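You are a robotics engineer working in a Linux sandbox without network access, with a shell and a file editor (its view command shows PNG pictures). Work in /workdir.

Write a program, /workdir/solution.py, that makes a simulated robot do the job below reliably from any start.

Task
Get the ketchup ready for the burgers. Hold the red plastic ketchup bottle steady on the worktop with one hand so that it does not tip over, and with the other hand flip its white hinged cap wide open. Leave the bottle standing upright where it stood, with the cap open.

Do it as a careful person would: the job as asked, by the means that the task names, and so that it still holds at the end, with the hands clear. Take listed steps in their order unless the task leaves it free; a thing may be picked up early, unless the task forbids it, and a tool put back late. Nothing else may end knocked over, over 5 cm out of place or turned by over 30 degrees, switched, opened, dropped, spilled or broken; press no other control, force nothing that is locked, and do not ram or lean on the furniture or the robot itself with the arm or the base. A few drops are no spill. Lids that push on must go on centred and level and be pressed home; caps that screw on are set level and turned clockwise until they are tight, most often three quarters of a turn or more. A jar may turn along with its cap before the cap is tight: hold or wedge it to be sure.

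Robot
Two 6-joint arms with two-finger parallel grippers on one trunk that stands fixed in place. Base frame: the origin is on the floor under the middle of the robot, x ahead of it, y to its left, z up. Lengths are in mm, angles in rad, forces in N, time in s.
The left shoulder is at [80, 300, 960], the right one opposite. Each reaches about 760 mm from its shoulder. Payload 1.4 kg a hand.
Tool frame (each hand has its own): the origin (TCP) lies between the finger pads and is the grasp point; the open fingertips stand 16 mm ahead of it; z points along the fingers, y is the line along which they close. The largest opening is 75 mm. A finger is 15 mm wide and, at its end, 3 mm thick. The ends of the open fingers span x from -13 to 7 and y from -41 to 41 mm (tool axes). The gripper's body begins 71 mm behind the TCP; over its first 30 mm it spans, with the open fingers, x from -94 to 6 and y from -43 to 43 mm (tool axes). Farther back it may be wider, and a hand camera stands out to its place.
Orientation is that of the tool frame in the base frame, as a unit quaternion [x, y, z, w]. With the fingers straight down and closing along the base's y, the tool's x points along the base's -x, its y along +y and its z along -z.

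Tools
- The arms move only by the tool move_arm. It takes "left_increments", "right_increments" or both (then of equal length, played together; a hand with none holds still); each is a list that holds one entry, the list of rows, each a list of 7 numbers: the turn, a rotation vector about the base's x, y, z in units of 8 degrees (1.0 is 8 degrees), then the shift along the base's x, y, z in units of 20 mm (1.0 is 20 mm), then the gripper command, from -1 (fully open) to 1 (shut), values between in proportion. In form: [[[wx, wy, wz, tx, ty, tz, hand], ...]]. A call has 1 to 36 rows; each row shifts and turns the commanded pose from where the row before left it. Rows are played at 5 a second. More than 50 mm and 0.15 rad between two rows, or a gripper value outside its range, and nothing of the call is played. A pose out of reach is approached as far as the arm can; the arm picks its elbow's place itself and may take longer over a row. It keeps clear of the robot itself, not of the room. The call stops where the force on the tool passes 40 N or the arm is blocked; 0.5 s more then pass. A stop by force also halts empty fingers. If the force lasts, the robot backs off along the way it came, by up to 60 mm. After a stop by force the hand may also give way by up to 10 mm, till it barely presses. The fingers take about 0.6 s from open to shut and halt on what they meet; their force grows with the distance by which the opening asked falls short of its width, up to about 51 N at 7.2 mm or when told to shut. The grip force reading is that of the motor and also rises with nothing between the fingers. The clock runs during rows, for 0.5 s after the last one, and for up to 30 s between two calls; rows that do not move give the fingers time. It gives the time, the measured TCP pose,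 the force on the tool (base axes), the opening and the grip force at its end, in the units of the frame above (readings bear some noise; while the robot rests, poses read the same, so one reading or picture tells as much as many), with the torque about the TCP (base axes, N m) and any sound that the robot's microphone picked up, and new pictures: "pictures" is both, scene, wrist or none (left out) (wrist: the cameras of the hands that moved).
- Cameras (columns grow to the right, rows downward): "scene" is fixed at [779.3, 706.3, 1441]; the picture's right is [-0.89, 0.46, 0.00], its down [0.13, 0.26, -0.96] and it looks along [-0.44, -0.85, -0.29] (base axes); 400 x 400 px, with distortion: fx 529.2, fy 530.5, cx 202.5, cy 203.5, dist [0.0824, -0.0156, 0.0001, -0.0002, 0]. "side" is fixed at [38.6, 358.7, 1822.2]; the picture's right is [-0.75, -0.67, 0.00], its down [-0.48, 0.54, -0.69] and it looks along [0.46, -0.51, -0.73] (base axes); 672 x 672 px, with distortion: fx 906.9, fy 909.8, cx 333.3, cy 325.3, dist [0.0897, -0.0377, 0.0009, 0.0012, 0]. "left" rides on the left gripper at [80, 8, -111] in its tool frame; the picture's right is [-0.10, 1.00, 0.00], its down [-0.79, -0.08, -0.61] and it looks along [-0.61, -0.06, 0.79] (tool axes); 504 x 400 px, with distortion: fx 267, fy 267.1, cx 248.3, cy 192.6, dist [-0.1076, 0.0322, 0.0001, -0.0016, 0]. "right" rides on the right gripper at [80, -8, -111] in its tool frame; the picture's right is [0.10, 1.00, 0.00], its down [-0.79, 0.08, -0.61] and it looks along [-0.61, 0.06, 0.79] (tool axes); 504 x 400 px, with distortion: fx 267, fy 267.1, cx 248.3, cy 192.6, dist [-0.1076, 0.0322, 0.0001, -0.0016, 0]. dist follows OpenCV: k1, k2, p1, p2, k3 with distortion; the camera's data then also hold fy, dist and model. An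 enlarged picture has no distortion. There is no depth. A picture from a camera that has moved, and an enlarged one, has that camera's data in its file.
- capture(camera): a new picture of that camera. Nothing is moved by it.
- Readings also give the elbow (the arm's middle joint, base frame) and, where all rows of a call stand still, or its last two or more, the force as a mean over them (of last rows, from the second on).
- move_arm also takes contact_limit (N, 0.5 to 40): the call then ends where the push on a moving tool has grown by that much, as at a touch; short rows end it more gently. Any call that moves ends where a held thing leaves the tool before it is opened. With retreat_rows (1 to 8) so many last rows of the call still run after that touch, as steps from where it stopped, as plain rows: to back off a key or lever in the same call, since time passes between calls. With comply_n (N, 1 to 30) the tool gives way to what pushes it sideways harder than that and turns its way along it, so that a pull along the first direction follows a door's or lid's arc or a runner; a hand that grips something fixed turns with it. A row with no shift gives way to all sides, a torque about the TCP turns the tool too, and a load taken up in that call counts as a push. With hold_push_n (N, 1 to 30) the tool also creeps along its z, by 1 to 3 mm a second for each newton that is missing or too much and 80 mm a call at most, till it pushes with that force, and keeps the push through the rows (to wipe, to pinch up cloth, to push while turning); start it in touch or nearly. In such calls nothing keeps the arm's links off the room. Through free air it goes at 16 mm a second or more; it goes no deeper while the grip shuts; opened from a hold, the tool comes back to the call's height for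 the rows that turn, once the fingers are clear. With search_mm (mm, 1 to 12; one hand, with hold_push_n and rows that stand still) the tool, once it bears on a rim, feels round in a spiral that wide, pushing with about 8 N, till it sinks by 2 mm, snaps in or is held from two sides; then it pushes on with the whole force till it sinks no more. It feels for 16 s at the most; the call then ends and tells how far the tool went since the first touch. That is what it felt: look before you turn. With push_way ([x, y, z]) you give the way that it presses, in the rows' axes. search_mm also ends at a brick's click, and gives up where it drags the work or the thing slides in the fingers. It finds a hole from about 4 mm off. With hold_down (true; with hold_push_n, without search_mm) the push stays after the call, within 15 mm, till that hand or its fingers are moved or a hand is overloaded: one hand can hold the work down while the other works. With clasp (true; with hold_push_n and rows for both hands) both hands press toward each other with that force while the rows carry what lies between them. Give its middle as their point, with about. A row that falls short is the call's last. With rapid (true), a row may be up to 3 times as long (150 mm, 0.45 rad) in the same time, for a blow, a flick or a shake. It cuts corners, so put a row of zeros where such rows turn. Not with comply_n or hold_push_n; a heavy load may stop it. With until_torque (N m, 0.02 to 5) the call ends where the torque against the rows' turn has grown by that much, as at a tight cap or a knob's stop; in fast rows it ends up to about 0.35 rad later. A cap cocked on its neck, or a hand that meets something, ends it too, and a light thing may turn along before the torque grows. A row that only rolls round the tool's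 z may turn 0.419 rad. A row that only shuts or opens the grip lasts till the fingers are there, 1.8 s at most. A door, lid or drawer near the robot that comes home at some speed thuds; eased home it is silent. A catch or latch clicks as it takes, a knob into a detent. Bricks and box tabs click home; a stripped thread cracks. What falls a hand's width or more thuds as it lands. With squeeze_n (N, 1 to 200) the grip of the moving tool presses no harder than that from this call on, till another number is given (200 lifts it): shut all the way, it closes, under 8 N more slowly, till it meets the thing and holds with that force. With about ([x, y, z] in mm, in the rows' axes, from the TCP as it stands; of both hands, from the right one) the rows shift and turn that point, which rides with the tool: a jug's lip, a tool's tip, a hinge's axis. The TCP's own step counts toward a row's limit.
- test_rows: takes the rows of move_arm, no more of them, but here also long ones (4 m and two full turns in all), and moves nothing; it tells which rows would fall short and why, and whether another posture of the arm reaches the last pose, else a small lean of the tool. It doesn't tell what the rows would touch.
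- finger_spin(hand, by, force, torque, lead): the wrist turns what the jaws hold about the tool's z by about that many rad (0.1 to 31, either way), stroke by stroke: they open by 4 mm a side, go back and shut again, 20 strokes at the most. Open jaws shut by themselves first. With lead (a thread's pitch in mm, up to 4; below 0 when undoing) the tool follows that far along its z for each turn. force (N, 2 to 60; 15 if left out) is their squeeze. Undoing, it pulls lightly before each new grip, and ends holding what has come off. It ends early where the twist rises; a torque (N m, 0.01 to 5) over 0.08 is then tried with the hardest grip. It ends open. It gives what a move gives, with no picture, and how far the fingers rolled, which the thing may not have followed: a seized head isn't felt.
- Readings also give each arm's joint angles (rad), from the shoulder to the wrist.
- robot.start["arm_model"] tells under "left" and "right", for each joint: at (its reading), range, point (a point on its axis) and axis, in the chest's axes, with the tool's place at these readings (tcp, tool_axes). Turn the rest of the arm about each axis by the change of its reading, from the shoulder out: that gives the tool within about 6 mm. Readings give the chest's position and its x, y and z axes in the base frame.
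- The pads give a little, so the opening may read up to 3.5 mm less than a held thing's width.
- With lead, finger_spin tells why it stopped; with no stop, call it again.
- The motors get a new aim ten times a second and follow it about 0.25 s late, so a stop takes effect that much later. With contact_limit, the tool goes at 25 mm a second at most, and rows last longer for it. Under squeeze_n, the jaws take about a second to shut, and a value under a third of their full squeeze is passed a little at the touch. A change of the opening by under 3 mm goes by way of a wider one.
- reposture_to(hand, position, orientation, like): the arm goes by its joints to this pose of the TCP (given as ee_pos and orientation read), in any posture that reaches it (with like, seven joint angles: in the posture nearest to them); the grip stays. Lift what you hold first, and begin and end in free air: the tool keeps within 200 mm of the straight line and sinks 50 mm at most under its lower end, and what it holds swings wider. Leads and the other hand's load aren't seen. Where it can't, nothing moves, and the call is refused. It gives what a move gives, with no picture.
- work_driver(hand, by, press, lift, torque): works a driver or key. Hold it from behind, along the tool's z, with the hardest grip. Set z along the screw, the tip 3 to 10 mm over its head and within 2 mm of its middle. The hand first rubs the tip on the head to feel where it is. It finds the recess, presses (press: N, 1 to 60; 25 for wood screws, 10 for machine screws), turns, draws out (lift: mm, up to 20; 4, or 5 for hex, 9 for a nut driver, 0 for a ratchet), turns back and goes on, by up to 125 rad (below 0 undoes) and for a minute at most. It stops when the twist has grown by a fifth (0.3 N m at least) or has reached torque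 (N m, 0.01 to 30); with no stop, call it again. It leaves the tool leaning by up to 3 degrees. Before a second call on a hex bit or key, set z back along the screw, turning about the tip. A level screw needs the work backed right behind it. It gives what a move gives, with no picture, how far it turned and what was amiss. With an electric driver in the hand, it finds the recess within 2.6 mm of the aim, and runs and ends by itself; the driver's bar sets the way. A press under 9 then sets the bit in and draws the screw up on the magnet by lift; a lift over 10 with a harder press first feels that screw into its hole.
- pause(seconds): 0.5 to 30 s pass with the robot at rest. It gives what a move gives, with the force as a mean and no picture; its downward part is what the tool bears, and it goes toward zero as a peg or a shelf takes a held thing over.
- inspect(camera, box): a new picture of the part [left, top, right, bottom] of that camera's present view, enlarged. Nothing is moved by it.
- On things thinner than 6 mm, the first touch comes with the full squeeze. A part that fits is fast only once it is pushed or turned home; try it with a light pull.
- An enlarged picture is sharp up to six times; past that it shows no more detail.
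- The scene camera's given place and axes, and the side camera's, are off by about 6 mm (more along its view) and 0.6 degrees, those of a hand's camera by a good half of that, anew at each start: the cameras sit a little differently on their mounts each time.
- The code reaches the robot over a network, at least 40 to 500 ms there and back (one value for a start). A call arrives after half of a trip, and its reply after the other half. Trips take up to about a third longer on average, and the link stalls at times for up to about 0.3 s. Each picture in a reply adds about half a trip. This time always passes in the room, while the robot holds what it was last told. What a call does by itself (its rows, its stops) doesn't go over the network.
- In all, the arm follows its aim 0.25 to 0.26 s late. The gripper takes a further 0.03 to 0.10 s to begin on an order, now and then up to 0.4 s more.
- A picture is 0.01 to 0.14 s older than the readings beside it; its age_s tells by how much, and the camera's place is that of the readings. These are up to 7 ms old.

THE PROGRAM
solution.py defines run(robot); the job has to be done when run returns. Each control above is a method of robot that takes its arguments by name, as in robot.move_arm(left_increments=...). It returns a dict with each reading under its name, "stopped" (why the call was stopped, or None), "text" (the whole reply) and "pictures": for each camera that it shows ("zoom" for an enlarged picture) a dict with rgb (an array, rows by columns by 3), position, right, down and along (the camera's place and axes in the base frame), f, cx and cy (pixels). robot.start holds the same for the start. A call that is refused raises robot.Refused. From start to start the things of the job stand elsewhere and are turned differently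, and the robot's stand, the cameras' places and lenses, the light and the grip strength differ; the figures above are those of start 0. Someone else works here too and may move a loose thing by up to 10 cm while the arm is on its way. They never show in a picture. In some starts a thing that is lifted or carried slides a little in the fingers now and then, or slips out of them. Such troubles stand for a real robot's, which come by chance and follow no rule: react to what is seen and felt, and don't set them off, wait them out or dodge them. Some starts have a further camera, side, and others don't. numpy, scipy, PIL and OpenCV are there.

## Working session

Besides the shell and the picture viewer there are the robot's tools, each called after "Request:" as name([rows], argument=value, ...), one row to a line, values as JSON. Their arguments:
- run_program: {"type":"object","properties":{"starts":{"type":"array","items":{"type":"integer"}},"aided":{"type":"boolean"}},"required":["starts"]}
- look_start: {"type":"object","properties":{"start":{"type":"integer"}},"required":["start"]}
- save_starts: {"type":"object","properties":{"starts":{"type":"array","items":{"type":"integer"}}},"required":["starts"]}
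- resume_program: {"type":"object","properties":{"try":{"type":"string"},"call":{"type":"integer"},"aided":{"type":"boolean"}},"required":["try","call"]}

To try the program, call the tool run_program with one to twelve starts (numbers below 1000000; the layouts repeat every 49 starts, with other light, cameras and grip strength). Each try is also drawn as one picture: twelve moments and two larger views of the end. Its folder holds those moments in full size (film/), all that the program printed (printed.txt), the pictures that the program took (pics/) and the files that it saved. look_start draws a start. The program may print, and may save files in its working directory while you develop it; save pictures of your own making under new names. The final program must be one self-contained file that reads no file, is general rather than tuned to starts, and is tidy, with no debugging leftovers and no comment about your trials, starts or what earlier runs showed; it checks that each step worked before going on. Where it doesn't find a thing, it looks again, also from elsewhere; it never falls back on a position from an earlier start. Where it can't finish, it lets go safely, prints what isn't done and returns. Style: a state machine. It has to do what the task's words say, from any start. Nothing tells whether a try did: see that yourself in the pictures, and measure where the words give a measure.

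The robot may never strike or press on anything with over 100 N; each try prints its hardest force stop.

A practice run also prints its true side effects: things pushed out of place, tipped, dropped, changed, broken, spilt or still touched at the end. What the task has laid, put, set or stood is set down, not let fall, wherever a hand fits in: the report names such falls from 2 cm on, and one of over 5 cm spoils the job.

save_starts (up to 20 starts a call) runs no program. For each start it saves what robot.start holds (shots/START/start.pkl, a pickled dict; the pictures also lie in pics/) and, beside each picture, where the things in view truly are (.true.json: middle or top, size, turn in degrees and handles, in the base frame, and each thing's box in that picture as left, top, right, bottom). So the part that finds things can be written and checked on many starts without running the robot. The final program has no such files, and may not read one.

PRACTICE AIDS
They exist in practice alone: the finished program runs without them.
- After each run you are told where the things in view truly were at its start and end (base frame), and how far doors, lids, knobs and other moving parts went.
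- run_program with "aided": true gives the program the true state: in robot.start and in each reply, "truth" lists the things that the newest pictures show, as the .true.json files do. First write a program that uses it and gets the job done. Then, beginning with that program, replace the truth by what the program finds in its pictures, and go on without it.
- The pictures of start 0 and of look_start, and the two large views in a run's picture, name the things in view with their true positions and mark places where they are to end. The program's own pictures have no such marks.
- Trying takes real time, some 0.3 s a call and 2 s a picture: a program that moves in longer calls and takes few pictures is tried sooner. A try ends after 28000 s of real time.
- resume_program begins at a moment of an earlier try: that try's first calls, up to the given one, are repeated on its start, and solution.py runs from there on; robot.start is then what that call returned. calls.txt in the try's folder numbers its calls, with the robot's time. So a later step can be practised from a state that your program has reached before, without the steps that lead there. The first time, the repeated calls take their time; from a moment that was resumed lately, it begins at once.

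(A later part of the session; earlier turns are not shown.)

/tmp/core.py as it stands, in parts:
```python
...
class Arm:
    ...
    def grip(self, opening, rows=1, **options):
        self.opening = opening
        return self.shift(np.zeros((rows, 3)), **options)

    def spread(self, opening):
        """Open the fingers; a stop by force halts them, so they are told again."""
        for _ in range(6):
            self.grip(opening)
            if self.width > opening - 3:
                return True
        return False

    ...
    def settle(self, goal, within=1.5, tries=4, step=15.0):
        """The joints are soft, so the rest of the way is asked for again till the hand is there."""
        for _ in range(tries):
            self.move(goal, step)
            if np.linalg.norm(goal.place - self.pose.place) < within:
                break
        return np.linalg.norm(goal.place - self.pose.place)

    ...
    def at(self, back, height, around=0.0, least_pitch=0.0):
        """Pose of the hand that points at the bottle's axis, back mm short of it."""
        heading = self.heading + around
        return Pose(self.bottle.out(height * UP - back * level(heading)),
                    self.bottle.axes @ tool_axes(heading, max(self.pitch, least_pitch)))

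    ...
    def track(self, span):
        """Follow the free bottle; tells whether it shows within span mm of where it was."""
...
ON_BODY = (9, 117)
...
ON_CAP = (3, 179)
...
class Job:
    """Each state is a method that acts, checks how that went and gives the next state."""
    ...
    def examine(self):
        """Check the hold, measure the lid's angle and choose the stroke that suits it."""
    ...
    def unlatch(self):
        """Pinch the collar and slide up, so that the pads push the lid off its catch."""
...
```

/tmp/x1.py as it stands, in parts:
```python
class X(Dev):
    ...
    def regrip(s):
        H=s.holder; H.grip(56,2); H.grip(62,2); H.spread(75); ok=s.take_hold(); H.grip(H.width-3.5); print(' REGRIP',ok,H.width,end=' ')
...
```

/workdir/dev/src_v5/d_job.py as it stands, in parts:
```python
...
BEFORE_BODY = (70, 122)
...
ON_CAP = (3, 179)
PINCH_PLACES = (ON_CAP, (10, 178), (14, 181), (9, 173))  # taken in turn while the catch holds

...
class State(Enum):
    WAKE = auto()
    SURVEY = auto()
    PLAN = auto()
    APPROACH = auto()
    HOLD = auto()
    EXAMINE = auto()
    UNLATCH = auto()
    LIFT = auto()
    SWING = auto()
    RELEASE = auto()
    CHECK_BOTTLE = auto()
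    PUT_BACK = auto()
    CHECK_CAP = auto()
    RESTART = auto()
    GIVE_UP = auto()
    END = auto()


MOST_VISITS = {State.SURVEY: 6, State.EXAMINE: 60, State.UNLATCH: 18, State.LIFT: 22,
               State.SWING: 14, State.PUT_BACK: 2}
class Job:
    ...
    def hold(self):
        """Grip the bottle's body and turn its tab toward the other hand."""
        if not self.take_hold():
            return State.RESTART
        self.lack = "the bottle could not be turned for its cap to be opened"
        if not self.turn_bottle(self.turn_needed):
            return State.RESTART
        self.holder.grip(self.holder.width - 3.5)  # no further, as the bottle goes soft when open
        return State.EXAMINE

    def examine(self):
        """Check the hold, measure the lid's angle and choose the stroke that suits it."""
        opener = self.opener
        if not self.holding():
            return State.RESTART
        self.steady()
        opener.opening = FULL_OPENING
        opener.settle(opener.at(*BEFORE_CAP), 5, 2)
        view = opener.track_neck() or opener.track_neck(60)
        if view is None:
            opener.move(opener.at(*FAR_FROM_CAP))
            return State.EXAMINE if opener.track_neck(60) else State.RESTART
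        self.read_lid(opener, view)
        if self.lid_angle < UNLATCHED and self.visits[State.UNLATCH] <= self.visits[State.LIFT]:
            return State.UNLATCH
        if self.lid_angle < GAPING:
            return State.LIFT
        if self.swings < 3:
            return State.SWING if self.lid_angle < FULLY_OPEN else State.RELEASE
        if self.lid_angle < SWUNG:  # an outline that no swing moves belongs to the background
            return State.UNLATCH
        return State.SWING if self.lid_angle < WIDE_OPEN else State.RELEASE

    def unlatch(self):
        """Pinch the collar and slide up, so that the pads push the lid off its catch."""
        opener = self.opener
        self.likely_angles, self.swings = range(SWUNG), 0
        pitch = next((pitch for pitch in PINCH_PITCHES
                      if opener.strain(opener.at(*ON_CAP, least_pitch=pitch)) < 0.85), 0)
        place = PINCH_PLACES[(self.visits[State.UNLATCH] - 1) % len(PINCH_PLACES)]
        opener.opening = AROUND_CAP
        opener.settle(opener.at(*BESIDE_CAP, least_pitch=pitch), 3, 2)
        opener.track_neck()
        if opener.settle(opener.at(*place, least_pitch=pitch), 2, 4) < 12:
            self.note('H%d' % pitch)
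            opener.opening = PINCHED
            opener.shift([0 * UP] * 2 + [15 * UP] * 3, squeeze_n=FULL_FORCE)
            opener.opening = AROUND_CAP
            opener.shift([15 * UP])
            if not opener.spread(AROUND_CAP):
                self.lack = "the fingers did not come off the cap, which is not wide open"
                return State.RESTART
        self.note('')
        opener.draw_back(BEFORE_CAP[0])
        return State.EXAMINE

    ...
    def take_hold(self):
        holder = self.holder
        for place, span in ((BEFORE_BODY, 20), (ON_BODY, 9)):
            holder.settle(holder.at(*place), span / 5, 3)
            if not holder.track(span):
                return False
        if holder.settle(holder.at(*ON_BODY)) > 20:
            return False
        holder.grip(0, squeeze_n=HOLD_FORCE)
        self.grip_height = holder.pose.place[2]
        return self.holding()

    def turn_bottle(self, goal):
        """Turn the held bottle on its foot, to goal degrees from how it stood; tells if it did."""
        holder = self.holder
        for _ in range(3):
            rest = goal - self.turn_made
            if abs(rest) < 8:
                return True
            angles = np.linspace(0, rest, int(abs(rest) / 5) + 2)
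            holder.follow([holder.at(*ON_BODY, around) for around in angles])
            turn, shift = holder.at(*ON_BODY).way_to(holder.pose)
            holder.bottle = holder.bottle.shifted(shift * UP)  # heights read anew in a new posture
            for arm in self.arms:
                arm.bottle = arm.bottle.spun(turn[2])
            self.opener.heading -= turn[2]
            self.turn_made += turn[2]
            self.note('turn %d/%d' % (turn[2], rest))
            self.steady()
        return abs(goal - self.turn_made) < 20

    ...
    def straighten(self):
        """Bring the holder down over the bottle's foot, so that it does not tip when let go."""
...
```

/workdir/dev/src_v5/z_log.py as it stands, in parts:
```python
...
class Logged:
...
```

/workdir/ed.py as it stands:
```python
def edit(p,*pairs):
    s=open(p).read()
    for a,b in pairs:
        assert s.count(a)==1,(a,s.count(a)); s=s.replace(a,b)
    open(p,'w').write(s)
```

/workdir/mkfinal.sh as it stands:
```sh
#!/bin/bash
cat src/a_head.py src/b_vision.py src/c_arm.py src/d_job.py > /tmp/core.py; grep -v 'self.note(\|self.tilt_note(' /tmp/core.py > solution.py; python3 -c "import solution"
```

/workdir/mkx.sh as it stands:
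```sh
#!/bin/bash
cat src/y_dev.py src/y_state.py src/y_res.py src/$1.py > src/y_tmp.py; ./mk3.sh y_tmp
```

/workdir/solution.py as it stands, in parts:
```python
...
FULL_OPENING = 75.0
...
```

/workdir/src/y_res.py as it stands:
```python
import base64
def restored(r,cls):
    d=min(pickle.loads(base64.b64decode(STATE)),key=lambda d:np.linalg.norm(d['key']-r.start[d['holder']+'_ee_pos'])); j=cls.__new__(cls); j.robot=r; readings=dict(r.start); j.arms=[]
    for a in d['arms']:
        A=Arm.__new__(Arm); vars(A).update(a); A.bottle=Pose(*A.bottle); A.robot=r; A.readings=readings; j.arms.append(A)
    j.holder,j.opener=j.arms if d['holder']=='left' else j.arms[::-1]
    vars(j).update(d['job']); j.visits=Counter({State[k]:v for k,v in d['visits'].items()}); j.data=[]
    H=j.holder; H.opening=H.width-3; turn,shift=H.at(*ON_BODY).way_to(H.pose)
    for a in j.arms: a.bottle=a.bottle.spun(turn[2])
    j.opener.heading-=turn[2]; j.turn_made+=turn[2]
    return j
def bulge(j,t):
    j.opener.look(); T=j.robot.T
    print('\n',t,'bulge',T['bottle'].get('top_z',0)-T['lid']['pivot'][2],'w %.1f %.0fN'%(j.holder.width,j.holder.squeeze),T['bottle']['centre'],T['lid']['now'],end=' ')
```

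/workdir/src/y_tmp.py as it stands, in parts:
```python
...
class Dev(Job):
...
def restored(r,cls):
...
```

Request:
resume_program(try="105_start8049", call=52, aided=true)

```text
start 8049: the program ran to its end; ended at 137 s after 55 calls; force stops 4, the hardest at 40 N; side effects: ketchup is still touched; picture: runs/119_start8049/film.png
truly, at the start (base frame, mm): tomato ketchup bottle middle [586.0, -27.0, 1008.0], turned 14.0 degrees; tomato ketchup bottle flip lid middle [586.0, -27.0, 1110.0], turned to -0.0 degrees (shut 0.0, open 150.0); kitchen roll middle [578.0, -417.0, 1025.0], turned -60.0 degrees; dish brush middle [550.0, -625.0, 930.0], turned -78.0 degrees; bun top middle [831.0, 282.0, 931.0]; serving platter middle [832.0, 225.0, 920.0], turned -90.0 degrees
truly, at the end (base frame, mm): tomato ketchup bottle middle [585.0, -27.0, 1007.0]; tomato ketchup bottle flip lid middle [587.0, -27.0, 1108.0], turned to 0.3 degrees (shut 0.0, open 150.0); bun top middle [831.0, 169.0, 931.0]; serving platter middle [832.0, 225.0, 920.0], turned -90.0 degrees; kitchen roll middle [578.0, -417.0, 1025.0], turned -60.0 degrees; bun top middle [831.0, 282.0, 931.0]; mayonnaise tub middle [978.0, -197.0, 946.0], turned -90.0 degrees
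truly, parts that move: tomato ketchup bottle flip lid turns from 0 (shut) to 150 (open) degrees: -0 at the start, -0 to 0.8 on the way, 0.3 at the end
 F! (3, 179, 20) b4 -0.0 [583.0, -26.0, 1008.0];  F! (3, 179, 20) b9 0.3 [584.0, -26.0, 1008.0];  F!  F! (3, 179, 20) b0 0.3 [585.0, -27.0, 1007.0]; (3, 179, 20) b0 0.3 [585.0, -27.0, 1007.0];
```

Request:
resume_program(try="104_start8045", call=51, aided=true)

```text
start 8045: the program ran to its end; ended at 87 s after 33 calls; force stops 1, the hardest at 40 N; side effects: ketchup is still touched; picture: runs/120_start8045/film.png
truly, at the start (base frame, mm): tomato ketchup bottle middle [490.0, -22.0, 1008.0], turned 37.0 degrees; tomato ketchup bottle flip lid middle [490.0, -22.0, 1110.0], turned to -0.0 degrees (shut 0.0, open 150.0); kitchen roll middle [528.0, -367.0, 1025.0], turned -60.0 degrees; dish brush middle [500.0, -575.0, 930.0], turned -78.0 degrees
truly, at the end (base frame, mm): tomato ketchup bottle middle [496.0, -27.0, 1009.0]; tomato ketchup bottle flip lid middle [473.0, -18.0, 1126.0], turned to 75.6 degrees (shut 0.0, open 150.0); kitchen roll middle [528.0, -367.0, 1025.0], turned -60.0 degrees; bun top middle [781.0, 219.0, 931.0]; serving platter middle [782.0, 275.0, 920.0], turned -90.0 degrees
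truly, parts that move: tomato ketchup bottle flip lid turns from 0 (shut) to 150 (open) degrees: -0 at the start, -0 to 75.6 on the way, 75.6 at the end
(3, 179, 20) b16 0.6 [494.0, -26.0, 1009.0];  F! (3, 179, 20) b5 75.6 [496.0, -27.0, 1009.0];
```

```bash
cd /workdir && ./mkfinal.sh && md5sum solution.py dev/solution_v5.py
```

```text
391e8ff2e825f606641e78bd686dc334  solution.py
391e8ff2e825f606641e78bd686dc334  dev/solution_v5.py
```

```bash
cd /workdir && cat > src/y_e5.py <<'EOF'
def run(robot):
    global PINCH_PLACES
    r=Logged(robot); j=restored(r,Dev); A=j.holder
    Dev.read_lid=Job.read_lid; Dev.note=lambda s,t:None
    PINCH_PLACES=(ON_CAP,)
    for k in range(4):
        A.spread(75); A.track(9); A.settle(A.at(*ON_BODY)); A.grip(0,squeeze_n=25); A.grip(A.width-3.5); j.examine()
        T=r.T; b=T['bottle'].get('top_z',np.nan)-T['lid']['pivot'][2]
        j.unlatch(); j.examine(); a=r.T['lid']['now']; print('b%.0f'%b,a,r.T['bottle']['centre'],end='; ')
        if a>8: break
EOF
./mkx.sh y_e5
```

```text
(no output)
```

Request:
resume_program(try="108_start7043", call=50, aided=true)

```text
start 7043: the program ran to its end; ended at 103 s after 28 calls; force stops 1, the hardest at 57 N; side effects: ketchup is still touched; picture: runs/121_start7043/film.png
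truly, at the start (base frame, mm): tomato ketchup bottle middle [456.0, -41.0, 1008.0], turned -50.0 degrees; tomato ketchup bottle flip lid middle [456.0, -41.0, 1110.0], turned to -0.0 degrees (shut 0.0, open 150.0); kitchen roll middle [478.0, -417.0, 1025.0], turned -60.0 degrees; dish brush middle [450.0, -625.0, 930.0], turned -78.0 degrees; bun top middle [731.0, 282.0, 931.0]; serving platter middle [732.0, 225.0, 920.0], turned -90.0 degrees; tongs middle [668.0, 566.0, 925.0], turned 92.0 degrees; bun top middle [731.0, 169.0, 931.0]
truly, at the end (base frame, mm): tomato ketchup bottle middle [453.0, -50.0, 1008.0]; tomato ketchup bottle flip lid middle [489.0, -41.0, 1113.0], turned to 150.0 degrees (shut 0.0, open 150.0); kitchen roll middle [478.0, -417.0, 1025.0], turned -60.0 degrees; bun top middle [731.0, 169.0, 931.0]; serving platter middle [732.0, 225.0, 920.0], turned -90.0 degrees; bun top middle [731.0, 282.0, 931.0]
truly, parts that move: tomato ketchup bottle flip lid turns from 0 (shut) to 150 (open) degrees: -0 at the start, -0 to 150 on the way, 150 at the end
 37 F! b0 150.0 [453.0, -50.0, 1008.0];
```

Request:
resume_program(try="108_start7043", call=53, aided=true)

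```text
start 7043: the program ran to its end; ended at 131 s after 47 calls; force stops 1, the hardest at 40 N; side effects: ketchup is still touched; picture: runs/122_start7043/film.png
truly, at the start (base frame, mm): tomato ketchup bottle middle [456.0, -41.0, 1008.0], turned -50.0 degrees; tomato ketchup bottle flip lid middle [456.0, -41.0, 1110.0], turned to -0.0 degrees (shut 0.0, open 150.0); kitchen roll middle [478.0, -417.0, 1025.0], turned -60.0 degrees; dish brush middle [450.0, -625.0, 930.0], turned -78.0 degrees; bun top middle [731.0, 282.0, 931.0]; serving platter middle [732.0, 225.0, 920.0], turned -90.0 degrees; tongs middle [668.0, 566.0, 925.0], turned 92.0 degrees; bun top middle [731.0, 169.0, 931.0]
truly, at the end (base frame, mm): tomato ketchup bottle middle [449.0, -54.0, 1008.0]; tomato ketchup bottle flip lid middle [452.0, -56.0, 1120.0], turned to 33.9 degrees (shut 0.0, open 150.0); kitchen roll middle [478.0, -417.0, 1025.0], turned -60.0 degrees; bun top middle [731.0, 169.0, 931.0]; serving platter middle [732.0, 225.0, 920.0], turned -90.0 degrees; bun top middle [731.0, 282.0, 931.0]
truly, parts that move: tomato ketchup bottle flip lid turns from 0 (shut) to 150 (open) degrees: -0 at the start, -0 to 33.9 on the way, 33.9 at the end
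 34 F! b0 0.4 [451.0, -53.0, 1007.0];  32b0 33.9 [449.0, -54.0, 1008.0];
```

```bash
cd /workdir && ./mkfinal.sh && md5sum solution.py dev/solution_v5.py
```

```text
391e8ff2e825f606641e78bd686dc334  solution.py
391e8ff2e825f606641e78bd686dc334  dev/solution_v5.py
```

```bash
cd /workdir && ./mkx.sh y_e5; tail -n 3 runs/117_start8038/calls.txt runs/119_start8049/calls.txt
```

```text
==> runs/117_start8038/calls.txt <==
114 131.4 s move_arm
115 131.6 s capture
116 132.0 s inspect

==> runs/119_start8049/calls.txt <==
105 136.2 s move_arm
106 136.6 s capture
107 137.2 s inspect
```

Request:
resume_program(try="117_start8038", call=114, aided=true)

```text
start 8038: the program ran to its end; ended at 209 s after 74 calls; force stops 4, the hardest at 56 N; side effects: ketchup is still touched; picture: runs/123_start8038/film.png
truly, at the start (base frame, mm): tomato ketchup bottle middle [491.0, 28.0, 1008.0], turned -16.0 degrees; tomato ketchup bottle flip lid middle [491.0, 28.0, 1110.0], turned to -0.0 degrees (shut 0.0, open 150.0); kitchen roll middle [478.0, -417.0, 1025.0], turned -60.0 degrees; dish brush middle [450.0, -625.0, 930.0], turned -78.0 degrees; bun top middle [731.0, 282.0, 931.0]; serving platter middle [732.0, 225.0, 920.0], turned -90.0 degrees; tongs middle [668.0, 566.0, 925.0], turned 92.0 degrees; bun top middle [731.0, 169.0, 931.0]
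truly, at the end (base frame, mm): tomato ketchup bottle middle [485.0, 26.0, 1008.0]; tomato ketchup bottle flip lid middle [489.0, 26.0, 1119.0], turned to 32.2 degrees (shut 0.0, open 150.0); bun top middle [731.0, 169.0, 931.0]; serving platter middle [732.0, 225.0, 920.0], turned -90.0 degrees; bun top middle [731.0, 282.0, 931.0]; kitchen roll middle [478.0, -417.0, 1025.0], turned -60.0 degrees
truly, parts that move: tomato ketchup bottle flip lid turns from 0 (shut) to 150 (open) degrees: -0 at the start, -0 to 51.3 on the way, 32.2 at the end
 42 F! b-1 0.3 [486.0, 22.0, 1007.0];  33 F! b0 0.5 [488.0, 27.0, 1007.0];  35b1 32.2 [485.0, 26.0, 1008.0];
```

Request:
resume_program(try="119_start8049", call=105, aided=true)

```text
start 8049: the program ran to its end; ended at 245 s after 91 calls; force stops 7, the hardest at 40 N; side effects: ketchup is still touched; picture: runs/124_start8049/film.png
truly, at the start (base frame, mm): tomato ketchup bottle middle [586.0, -27.0, 1008.0], turned 14.0 degrees; tomato ketchup bottle flip lid middle [586.0, -27.0, 1110.0], turned to -0.0 degrees (shut 0.0, open 150.0); kitchen roll middle [578.0, -417.0, 1025.0], turned -60.0 degrees; dish brush middle [550.0, -625.0, 930.0], turned -78.0 degrees; bun top middle [831.0, 282.0, 931.0]; serving platter middle [832.0, 225.0, 920.0], turned -90.0 degrees
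truly, at the end (base frame, mm): tomato ketchup bottle middle [585.0, -26.0, 1007.0]; tomato ketchup bottle flip lid middle [587.0, -25.0, 1108.0], turned to 0.5 degrees (shut 0.0, open 150.0); bun top middle [831.0, 169.0, 931.0]; serving platter middle [832.0, 225.0, 920.0], turned -90.0 degrees; kitchen roll middle [578.0, -417.0, 1025.0], turned -60.0 degrees; bun top middle [831.0, 282.0, 931.0]; mayonnaise tub middle [978.0, -197.0, 946.0], turned -90.0 degrees
truly, parts that move: tomato ketchup bottle flip lid turns from 0 (shut) to 150 (open) degrees: -0 at the start, -0 to 0.9 on the way, 0.5 at the end
 35 F! b-1 0.4 [584.0, -26.0, 1008.0];  34 F! b-1 0.4 [585.0, -27.0, 1007.0];  29b0 0.4 [586.0, -27.0, 1007.0];  25 F! b0 0.5 [585.0, -26.0, 1007.0];
```

```bash
cd /workdir && ./mkfinal.sh && md5sum solution.py dev/solution_v5.py
```

```text
391e8ff2e825f606641e78bd686dc334  solution.py
391e8ff2e825f606641e78bd686dc334  dev/solution_v5.py
```

```bash
cd /workdir && python3 - <<'EOF'
from ed import edit
edit('src/d_job.py',
("(ON_CAP, (10, 178), (14, 181), (9, 173))","(ON_CAP, (10, 178), (14, 181))"),
("    UNLATCH = auto()\n","    REGRIP = auto()\n    UNLATCH = auto()\n"),
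("State.EXAMINE: 60,","State.EXAMINE: 65,"),
('''        self.holder.grip(self.holder.width - 3.5)  # no further, as the bottle goes soft when open
''','''        self.limit_grip()
'''),
('''self.visits[State.LIFT]:
            return State.UNLATCH
''','''self.visits[State.LIFT]:
            rounds = self.visits[State.UNLATCH] // len(PINCH_PLACES)
            return State.REGRIP if rounds > self.visits[State.REGRIP] else State.UNLATCH
'''),
('''    def unlatch(self):
''','''    def regrip(self):
        """After a round of futile pinches, let the bottle regain its shape and grip it anew."""
        self.straighten()
        if not (self.holder.spread(FULL_OPENING) and self.close_on_body()):
            return State.RESTART
        self.limit_grip()
        return State.EXAMINE

    def unlatch(self):
'''),
('''        for place, span in ((BEFORE_BODY, 20), (ON_BODY, 9)):
            holder.settle(holder.at(*place), span / 5, 3)
            if not holder.track(span):
                return False
        if holder.settle(holder.at(*ON_BODY)) > 20:
            return False
''','''        holder.settle(holder.at(*BEFORE_BODY), 4, 3)
        if not holder.track(20):
            return False
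        holder.settle(holder.at(*ON_BODY), 1.8, 3)
        return self.close_on_body()

    def close_on_body(self):
        holder = self.holder
        if not holder.track(9) or holder.settle(holder.at(*ON_BODY)) > 20:
            return False
'''),
('''    def turn_bottle(self, goal):
''','''    def limit_grip(self):
        """Keep the fingers from closing further, as the bottle goes soft once it is open."""
        self.holder.grip(self.holder.width - 3.5)

    def turn_bottle(self, goal):
'''))
EOF
./mkfinal.sh; diff dev/solution_v5.py solution.py; awk 'length>100' solution.py; cp solution.py dev/solution_v6.py
cat src/y_dev.py > src/y_rg.py; cat >> src/y_rg.py <<'EOF'
_ex=Dev.examine
def ex(s):
    st=_ex(s)
    if st is State.RESTART: return st
    if s.visits[State.REGRIP]<1+min(s.visits[State.UNLATCH],1): print('REGRIP',end=''); return State.REGRIP
    return st
Dev.examine=ex
_note=Dev.note
Dev.note=lambda s,t: None if t=='s' else _note(s,t)
EOF
./mk3.sh y_rg
```

```text
639c639
< PINCH_PLACES = (ON_CAP, (10, 178), (14, 181), (9, 173))  # taken in turn while the catch holds
---
> PINCH_PLACES = (ON_CAP, (10, 178), (14, 181))  # taken in turn while the catch holds
655a656
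>     REGRIP = auto()
668c669
< MOST_VISITS = {State.SURVEY: 6, State.EXAMINE: 60, State.UNLATCH: 18, State.LIFT: 22,
---
> MOST_VISITS = {State.SURVEY: 6, State.EXAMINE: 65, State.UNLATCH: 18, State.LIFT: 22,
756c757
<         self.holder.grip(self.holder.width - 3.5)  # no further, as the bottle goes soft when open
---
>         self.limit_grip()
773c774,775
<             return State.UNLATCH
---
>             rounds = self.visits[State.UNLATCH] // len(PINCH_PLACES)
>             return State.REGRIP if rounds > self.visits[State.REGRIP] else State.UNLATCH
781a784,791
>     def regrip(self):
>         """After a round of futile pinches, let the bottle regain its shape and grip it anew."""
>         self.straighten()
>         if not (self.holder.spread(FULL_OPENING) and self.close_on_body()):
>             return State.RESTART
>         self.limit_grip()
>         return State.EXAMINE
> 
939,943c949,957
<         for place, span in ((BEFORE_BODY, 20), (ON_BODY, 9)):
<             holder.settle(holder.at(*place), span / 5, 3)
<             if not holder.track(span):
<                 return False
<         if holder.settle(holder.at(*ON_BODY)) > 20:
---
>         holder.settle(holder.at(*BEFORE_BODY), 4, 3)
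>         if not holder.track(20):
>             return False
>         holder.settle(holder.at(*ON_BODY), 1.8, 3)
>         return self.close_on_body()
> 
>     def close_on_body(self):
>         holder = self.holder
>         if not holder.track(9) or holder.settle(holder.at(*ON_BODY)) > 20:
947a962,965
> 
>     def limit_grip(self):
>         """Keep the fingers from closing further, as the bottle goes soft once it is open."""
>         self.holder.grip(self.holder.width - 3.5)
```

Request:
run_program(starts=[8038,8045,8049,8056,8069,8081], aided=true)

```text
start 8038: the program ran to its end; ended at 129 s after 117 calls; force stops 0; side effects: ketchup tipped; ketchup on the floor; ketchup was pushed out of place; picture: runs/125_start8038/film.png
truly, at the start (base frame, mm): tomato ketchup bottle middle [491.0, 28.0, 1008.0], turned -16.0 degrees; tomato ketchup bottle flip lid middle [491.0, 28.0, 1110.0], turned to -0.0 degrees (shut 0.0, open 150.0); kitchen roll middle [478.0, -417.0, 1025.0], turned -60.0 degrees; dish brush middle [450.0, -625.0, 930.0], turned -78.0 degrees; bun top middle [731.0, 282.0, 931.0]; serving platter middle [732.0, 225.0, 920.0], turned -90.0 degrees; tongs middle [668.0, 566.0, 925.0], turned 92.0 degrees; bun top middle [731.0, 169.0, 931.0]
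truly, at the end (base frame, mm): tomato ketchup bottle middle [119.0, -323.0, 25.0]; tomato ketchup bottle flip lid middle [217.0, -383.0, 34.0], turned to 54.6 degrees (shut 0.0, open 150.0); kitchen roll middle [478.0, -417.0, 1025.0], turned -60.0 degrees
truly, parts that move: tomato ketchup bottle flip lid turns from 0 (shut) to 150 (open) degrees: -0 at the start, -0 to 57.4 on the way, 54.6 at the end
left -55 60 0: 90 89 89 89 66 39 turn -56/-55 ;
LID -0/3 fit 60 [-7,-8,118] 22N REGRIP tilt [0,0]/ [0,0] 34; 53
LID -0/0 fit 56 [-8,-4,116] 21N  H20 [3,-2,178];  [4,5,233];
LID 47/48 fit 70 [-9,-1,116] 18N REGRIP tilt [0,-2]/ [3,1] 51; 15RESTART
Not done: no upright ketchup bottle is in sight, so its cap was not opened.

start 8045: the program ran to its end; ended at 98 s after 88 calls; force stops 0; side effects: dish brush was pushed out of place; ketchup was pushed out of place; ketchup is still touched; picture: runs/125_start8045/film.png
truly, at the start (base frame, mm): tomato ketchup bottle middle [490.0, -22.0, 1008.0], turned 37.0 degrees; tomato ketchup bottle flip lid middle [490.0, -22.0, 1110.0], turned to -0.0 degrees (shut 0.0, open 150.0); kitchen roll middle [528.0, -367.0, 1025.0], turned -60.0 degrees; dish brush middle [500.0, -575.0, 930.0], turned -78.0 degrees
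truly, at the end (base frame, mm): tomato ketchup bottle middle [200.0, -351.0, 851.0]; tomato ketchup bottle flip lid middle [208.0, -360.0, 951.0], turned to -0.0 degrees (shut 0.0, open 150.0)
truly, parts that move: tomato ketchup bottle flip lid turns from 0 (shut) to 150 (open) degrees: -0 at the start, -0 to 0.1 on the way, -0 at the end
right 50 100 20: 61 100 99 94 79 47 turn 45/50 ;
LID -0/3 fit 80 [-13,-10,117] 21N REGRIP tilt [3,3]/ [5,2] 50; 15RESTART
Not done: no upright ketchup bottle is in sight, so its cap was not opened.

start 8049: the program ran to its end; ended at 217 s after 171 calls; force stops 0; side effects: none; picture: runs/125_start8049/film.png
truly, at the start (base frame, mm): tomato ketchup bottle middle [586.0, -27.0, 1008.0], turned 14.0 degrees; tomato ketchup bottle flip lid middle [586.0, -27.0, 1110.0], turned to -0.0 degrees (shut 0.0, open 150.0); kitchen roll middle [578.0, -417.0, 1025.0], turned -60.0 degrees; dish brush middle [550.0, -625.0, 930.0], turned -78.0 degrees; bun top middle [831.0, 282.0, 931.0]; serving platter middle [832.0, 225.0, 920.0], turned -90.0 degrees
truly, at the end (base frame, mm): tomato ketchup bottle middle [598.0, -33.0, 1010.0]; tomato ketchup bottle flip lid middle [589.0, 5.0, 1113.0], turned to 150.0 degrees (shut 0.0, open 150.0); kitchen roll middle [578.0, -417.0, 1025.0], turned -60.0 degrees
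truly, parts that move: tomato ketchup bottle flip lid turns from 0 (shut) to 150 (open) degrees: -0 at the start, -0.1 to 150 on the way, 150 at the end
right 70 110 0: 96 94 82 88 77 40 turn 64/70 ;
LID 0/0 fit 90 [-13,-6,119] 21N REGRIP tilt [5,3]/ [1,1] 36; 18
LID -0/3 fit 82 [-9,-4,123] 21N  H10 [3,1,180];  [10,8,195];
LID 0/3 fit 76 [-16,-8,123] 20N REGRIP tilt [2,-3]/ [3,-1] 44; 20
LID -0/0 fit 79 [-9,-2,118] 20N  up [-9,31,235];
LID -0/3 fit 76 [-9,-3,119] 21N  H5 [9,4,179];  [11,0,232];
LID -0/0 fit 63 [-9,0,119] 20N  up [-7,28,223];
LID -0/0 fit 76 [-10,0,118] 20N  H5 [12,6,181];  [16,11,194];
LID 43/39 fit 63 [-10,1,118] 13N tip [-4,49,217] [-11,1,118]
LID 150/147 fit 72 [-11,1,118] 14N  turn -65/-64 ; tilt [1,-2]/ [2,1] 34; 76 away [16,-5,0] [12,-6,2];
LID 150/150 fit 82 [-86,4,183] 0N Done: the bottle stands in place, its cap about 150 degrees open.

start 8056: the program ran to its end; ended at 154 s after 145 calls; force stops 0; side effects: none; picture: runs/125_start8056/film.png
truly, at the start (base frame, mm): tomato ketchup bottle middle [639.0, 53.0, 1005.0], turned -135.0 degrees; tomato ketchup bottle flip lid middle [638.0, 53.0, 1108.0], turned to -0.0 degrees (shut 0.0, open 150.0); kitchen roll middle [428.0, -367.0, 1025.0], turned -60.0 degrees; dish brush middle [400.0, -575.0, 930.0], turned -78.0 degrees; washing-up liquid middle [410.0, -750.0, 979.0], turned -90.0 degrees; washing-up liquid pump middle [420.0, -750.0, 1079.0], slid to -0.0 (shut 0.0, open 13.0); sponge middle [550.0, -630.0, 926.0]; bun top middle [681.0, 332.0, 931.0]; serving platter middle [682.0, 275.0, 920.0], turned -90.0 degrees; bun top middle [681.0, 219.0, 931.0]; tap lever middle [654.0, -545.0, 965.0], turned to -0.0 degrees (shut 0.0, open 50.0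); tongs middle [618.0, 616.0, 925.0], turned 92.0 degrees
truly, at the end (base frame, mm): tomato ketchup bottle middle [647.0, 5.0, 1007.0]; tomato ketchup bottle flip lid middle [626.0, -28.0, 1111.0], turned to 150.0 degrees (shut 0.0, open 150.0); kitchen roll middle [428.0, -367.0, 1025.0], turned -60.0 degrees; bun top middle [681.0, 219.0, 931.0]; serving platter middle [682.0, 275.0, 920.0], turned -90.0 degrees
truly, parts that move: tomato ketchup bottle flip lid turns from 0 (shut) to 150 (open) degrees: -0 at the start, -0 to 150 on the way, 150 at the end; washing-up liquid pump slides from 0 (shut) to 13 (open) mm: -0 at the start, -0 to -0 on the way, -0 at the end; tap lever turns from 0 (shut) to 50 (open) degrees: -0 at the start, -0 to -0 on the way, -0 at the end
right 30 -30 0: 66 83 89 88 83 57 turn 30/30 ;
LID 0/0 fit 60 [6,-5,116] 21N REGRIP tilt [1,-1]/ [5,-1] 43; 34
LID 0/0 fit 45 [8,-6,116] 20N  H20 [-2,-1,171];  [-5,-5,249];
LID 1/0 fit 71 [8,-2,117] 20N REGRIP tilt [-1,-3]/ [1,0] 50; 55
LID 64/57 fit 97 [8,1,117] 21N tip [2,49,216] [8,1,118]
LID 150/150 fit 92 [8,1,118] 20N  turn -31/-30 ; tilt [2,-2]/ [1,-1] 42; 26 80 78 away [14,-52,-26] [6,-45,2]; 54 44stopped in row 1 (right hand): the arm was blocked (hand on something outside); the comman  tilt [1,-1]/ [-1,-1] 42; 43 away [-3,-43,25] [8,-48,2]; 36 74 away [24,-50,8] [8,-48,2];Not done: the bottle stands about 56 mm from where it stood.

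start 8069: the program ran to its end; ended at 186 s after 207 calls; force stops 1, the hardest at 40 N; side effects: none; picture: runs/125_start8069/film.png
truly, at the start (base frame, mm): tomato ketchup bottle middle [561.0, 7.0, 1008.0], turned -129.0 degrees; tomato ketchup bottle flip lid middle [561.0, 7.0, 1110.0], turned to -0.0 degrees (shut 0.0, open 150.0); kitchen roll middle [478.0, -417.0, 1025.0], turned -60.0 degrees; dish brush middle [450.0, -625.0, 930.0], turned -78.0 degrees; bun top middle [731.0, 282.0, 931.0]; serving platter middle [732.0, 225.0, 920.0], turned -90.0 degrees; bun top middle [731.0, 169.0, 931.0]
truly, at the end (base frame, mm): tomato ketchup bottle middle [557.0, -2.0, 1010.0]; tomato ketchup bottle flip lid middle [587.0, -28.0, 1113.0], turned to 150.0 degrees (shut 0.0, open 150.0); kitchen roll middle [478.0, -417.0, 1025.0], turned -60.0 degrees
truly, parts that move: tomato ketchup bottle flip lid turns from 0 (shut) to 150 (open) degrees: -0 at the start, -0 to 150 on the way, 150 at the end
right 35 -60 0: 84 91 90 86 76 51 turn 35/35 ;
LID -0/3 fit 67 [8,-5,117] 20N REGRIP tilt [2,0]/ [-5,0] 34; 36
LID -0/0 fit 70 [8,-1,116] 20N  H20 [-2,-1,179];  [-8,-7,239];
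LID -0/0 fit 67 [9,-3,116] 20N REGRIP tilt [2,-4]/ [-3,-3] 39; 19
LID -0/3 fit 54 [7,-1,115] 21N  up [-28,13,230];
LID -0/0 fit 56 [8,-1,115] 22N  H20 [-10,-6,178]; F!   [-11,-25,195];
LID -0/0 fit 63 [3,-11,114] 21N  up [-25,7,206];
LID -0/0 fit 64 [4,-10,114] 21N  H20 [-12,-7,181];  [-12,-5,233];
LID -0/0 fit 60 [3,-10,115] 21N  up [-32,13,218];
LID -0/0 fit 65 [5,-7,116] 20N  H20 [-2,0,179];  [1,0,232];
LID 1/3 fit 73 [4,-5,115] 20N  up [-29,16,232];
LID 55/51 fit 80 [9,-2,115] 17N tip [2,51,218] [9,-2,115]
LID 150/150 fit 76 [9,-1,116] 16N  turn -35/-35 ; tilt [0,-3]/ [-3,-3] 63; 82 away [1,-6,-4] [-4,-9,2];
LID 150/150 fit 81 [92,4,179] 0N Done: the bottle stands in place, its cap about 150 degrees open.

start 8081: the program ran to its end; ended at 104 s after 111 calls; force stops 1, the hardest at 40 N; side effects: none; picture: runs/125_start8081/film.png
truly, at the start (base frame, mm): tomato ketchup bottle middle [533.0, -59.0, 1008.0], turned 110.0 degrees; tomato ketchup bottle flip lid middle [533.0, -59.0, 1110.0], turned to -0.0 degrees (shut 0.0, open 150.0); kitchen roll middle [528.0, -367.0, 1025.0], turned -60.0 degrees; dish brush middle [500.0, -575.0, 930.0], turned -78.0 degrees
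truly, at the end (base frame, mm): tomato ketchup bottle middle [526.0, -55.0, 1010.0]; tomato ketchup bottle flip lid middle [489.0, -67.0, 1113.0], turned to 150.0 degrees (shut 0.0, open 150.0); kitchen roll middle [528.0, -367.0, 1025.0], turned -60.0 degrees
truly, parts that move: tomato ketchup bottle flip lid turns from 0 (shut) to 150 (open) degrees: -0 at the start, -0 to 150 on the way, 150 at the end
left -25 -100 20: 86 98 83 97 72 47 turn -21/-25 ;
LID 0/0 fit 76 [10,-2,117] 20N REGRIP tilt [0,0]/ [0,-1] 53; 30
LID -0/0 fit 82 [9,-4,121] 21N  H20 [-3,0,178]; F!   [-9,-2,203];
LID 137/132 fit 82 [8,0,121] 16N REGRIP tilt [3,-5]/ [-2,-4] 26; 54
LID 137/138 fit 90 [11,0,118] 20N tip [5,48,211] [10,1,117]
LID 150/150 fit 82 [10,1,117] 20N  turn 20/21 ; tilt [-1,0]/ [1,0] 50; 89 away [-6,-1,0] [-7,4,2];
LID 150/147 fit 89 [85,-3,186] 0N Done: the bottle stands in place, its cap about 147 degrees open.
```

```bash
cd /workdir && ./mkfinal.sh && md5sum solution.py dev/solution_v6.py
```

```text
119d70e20bda76e1180e2d42dbb79ff4  solution.py
119d70e20bda76e1180e2d42dbb79ff4  dev/solution_v6.py
```

```bash
cd /workdir && cp dev/solution_v5.py solution.py && cp dev/src_v5/d_job.py src/d_job.py && md5sum solution.py && wc -l solution.py
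```

```text
391e8ff2e825f606641e78bd686dc334  solution.py
1004 solution.py
```

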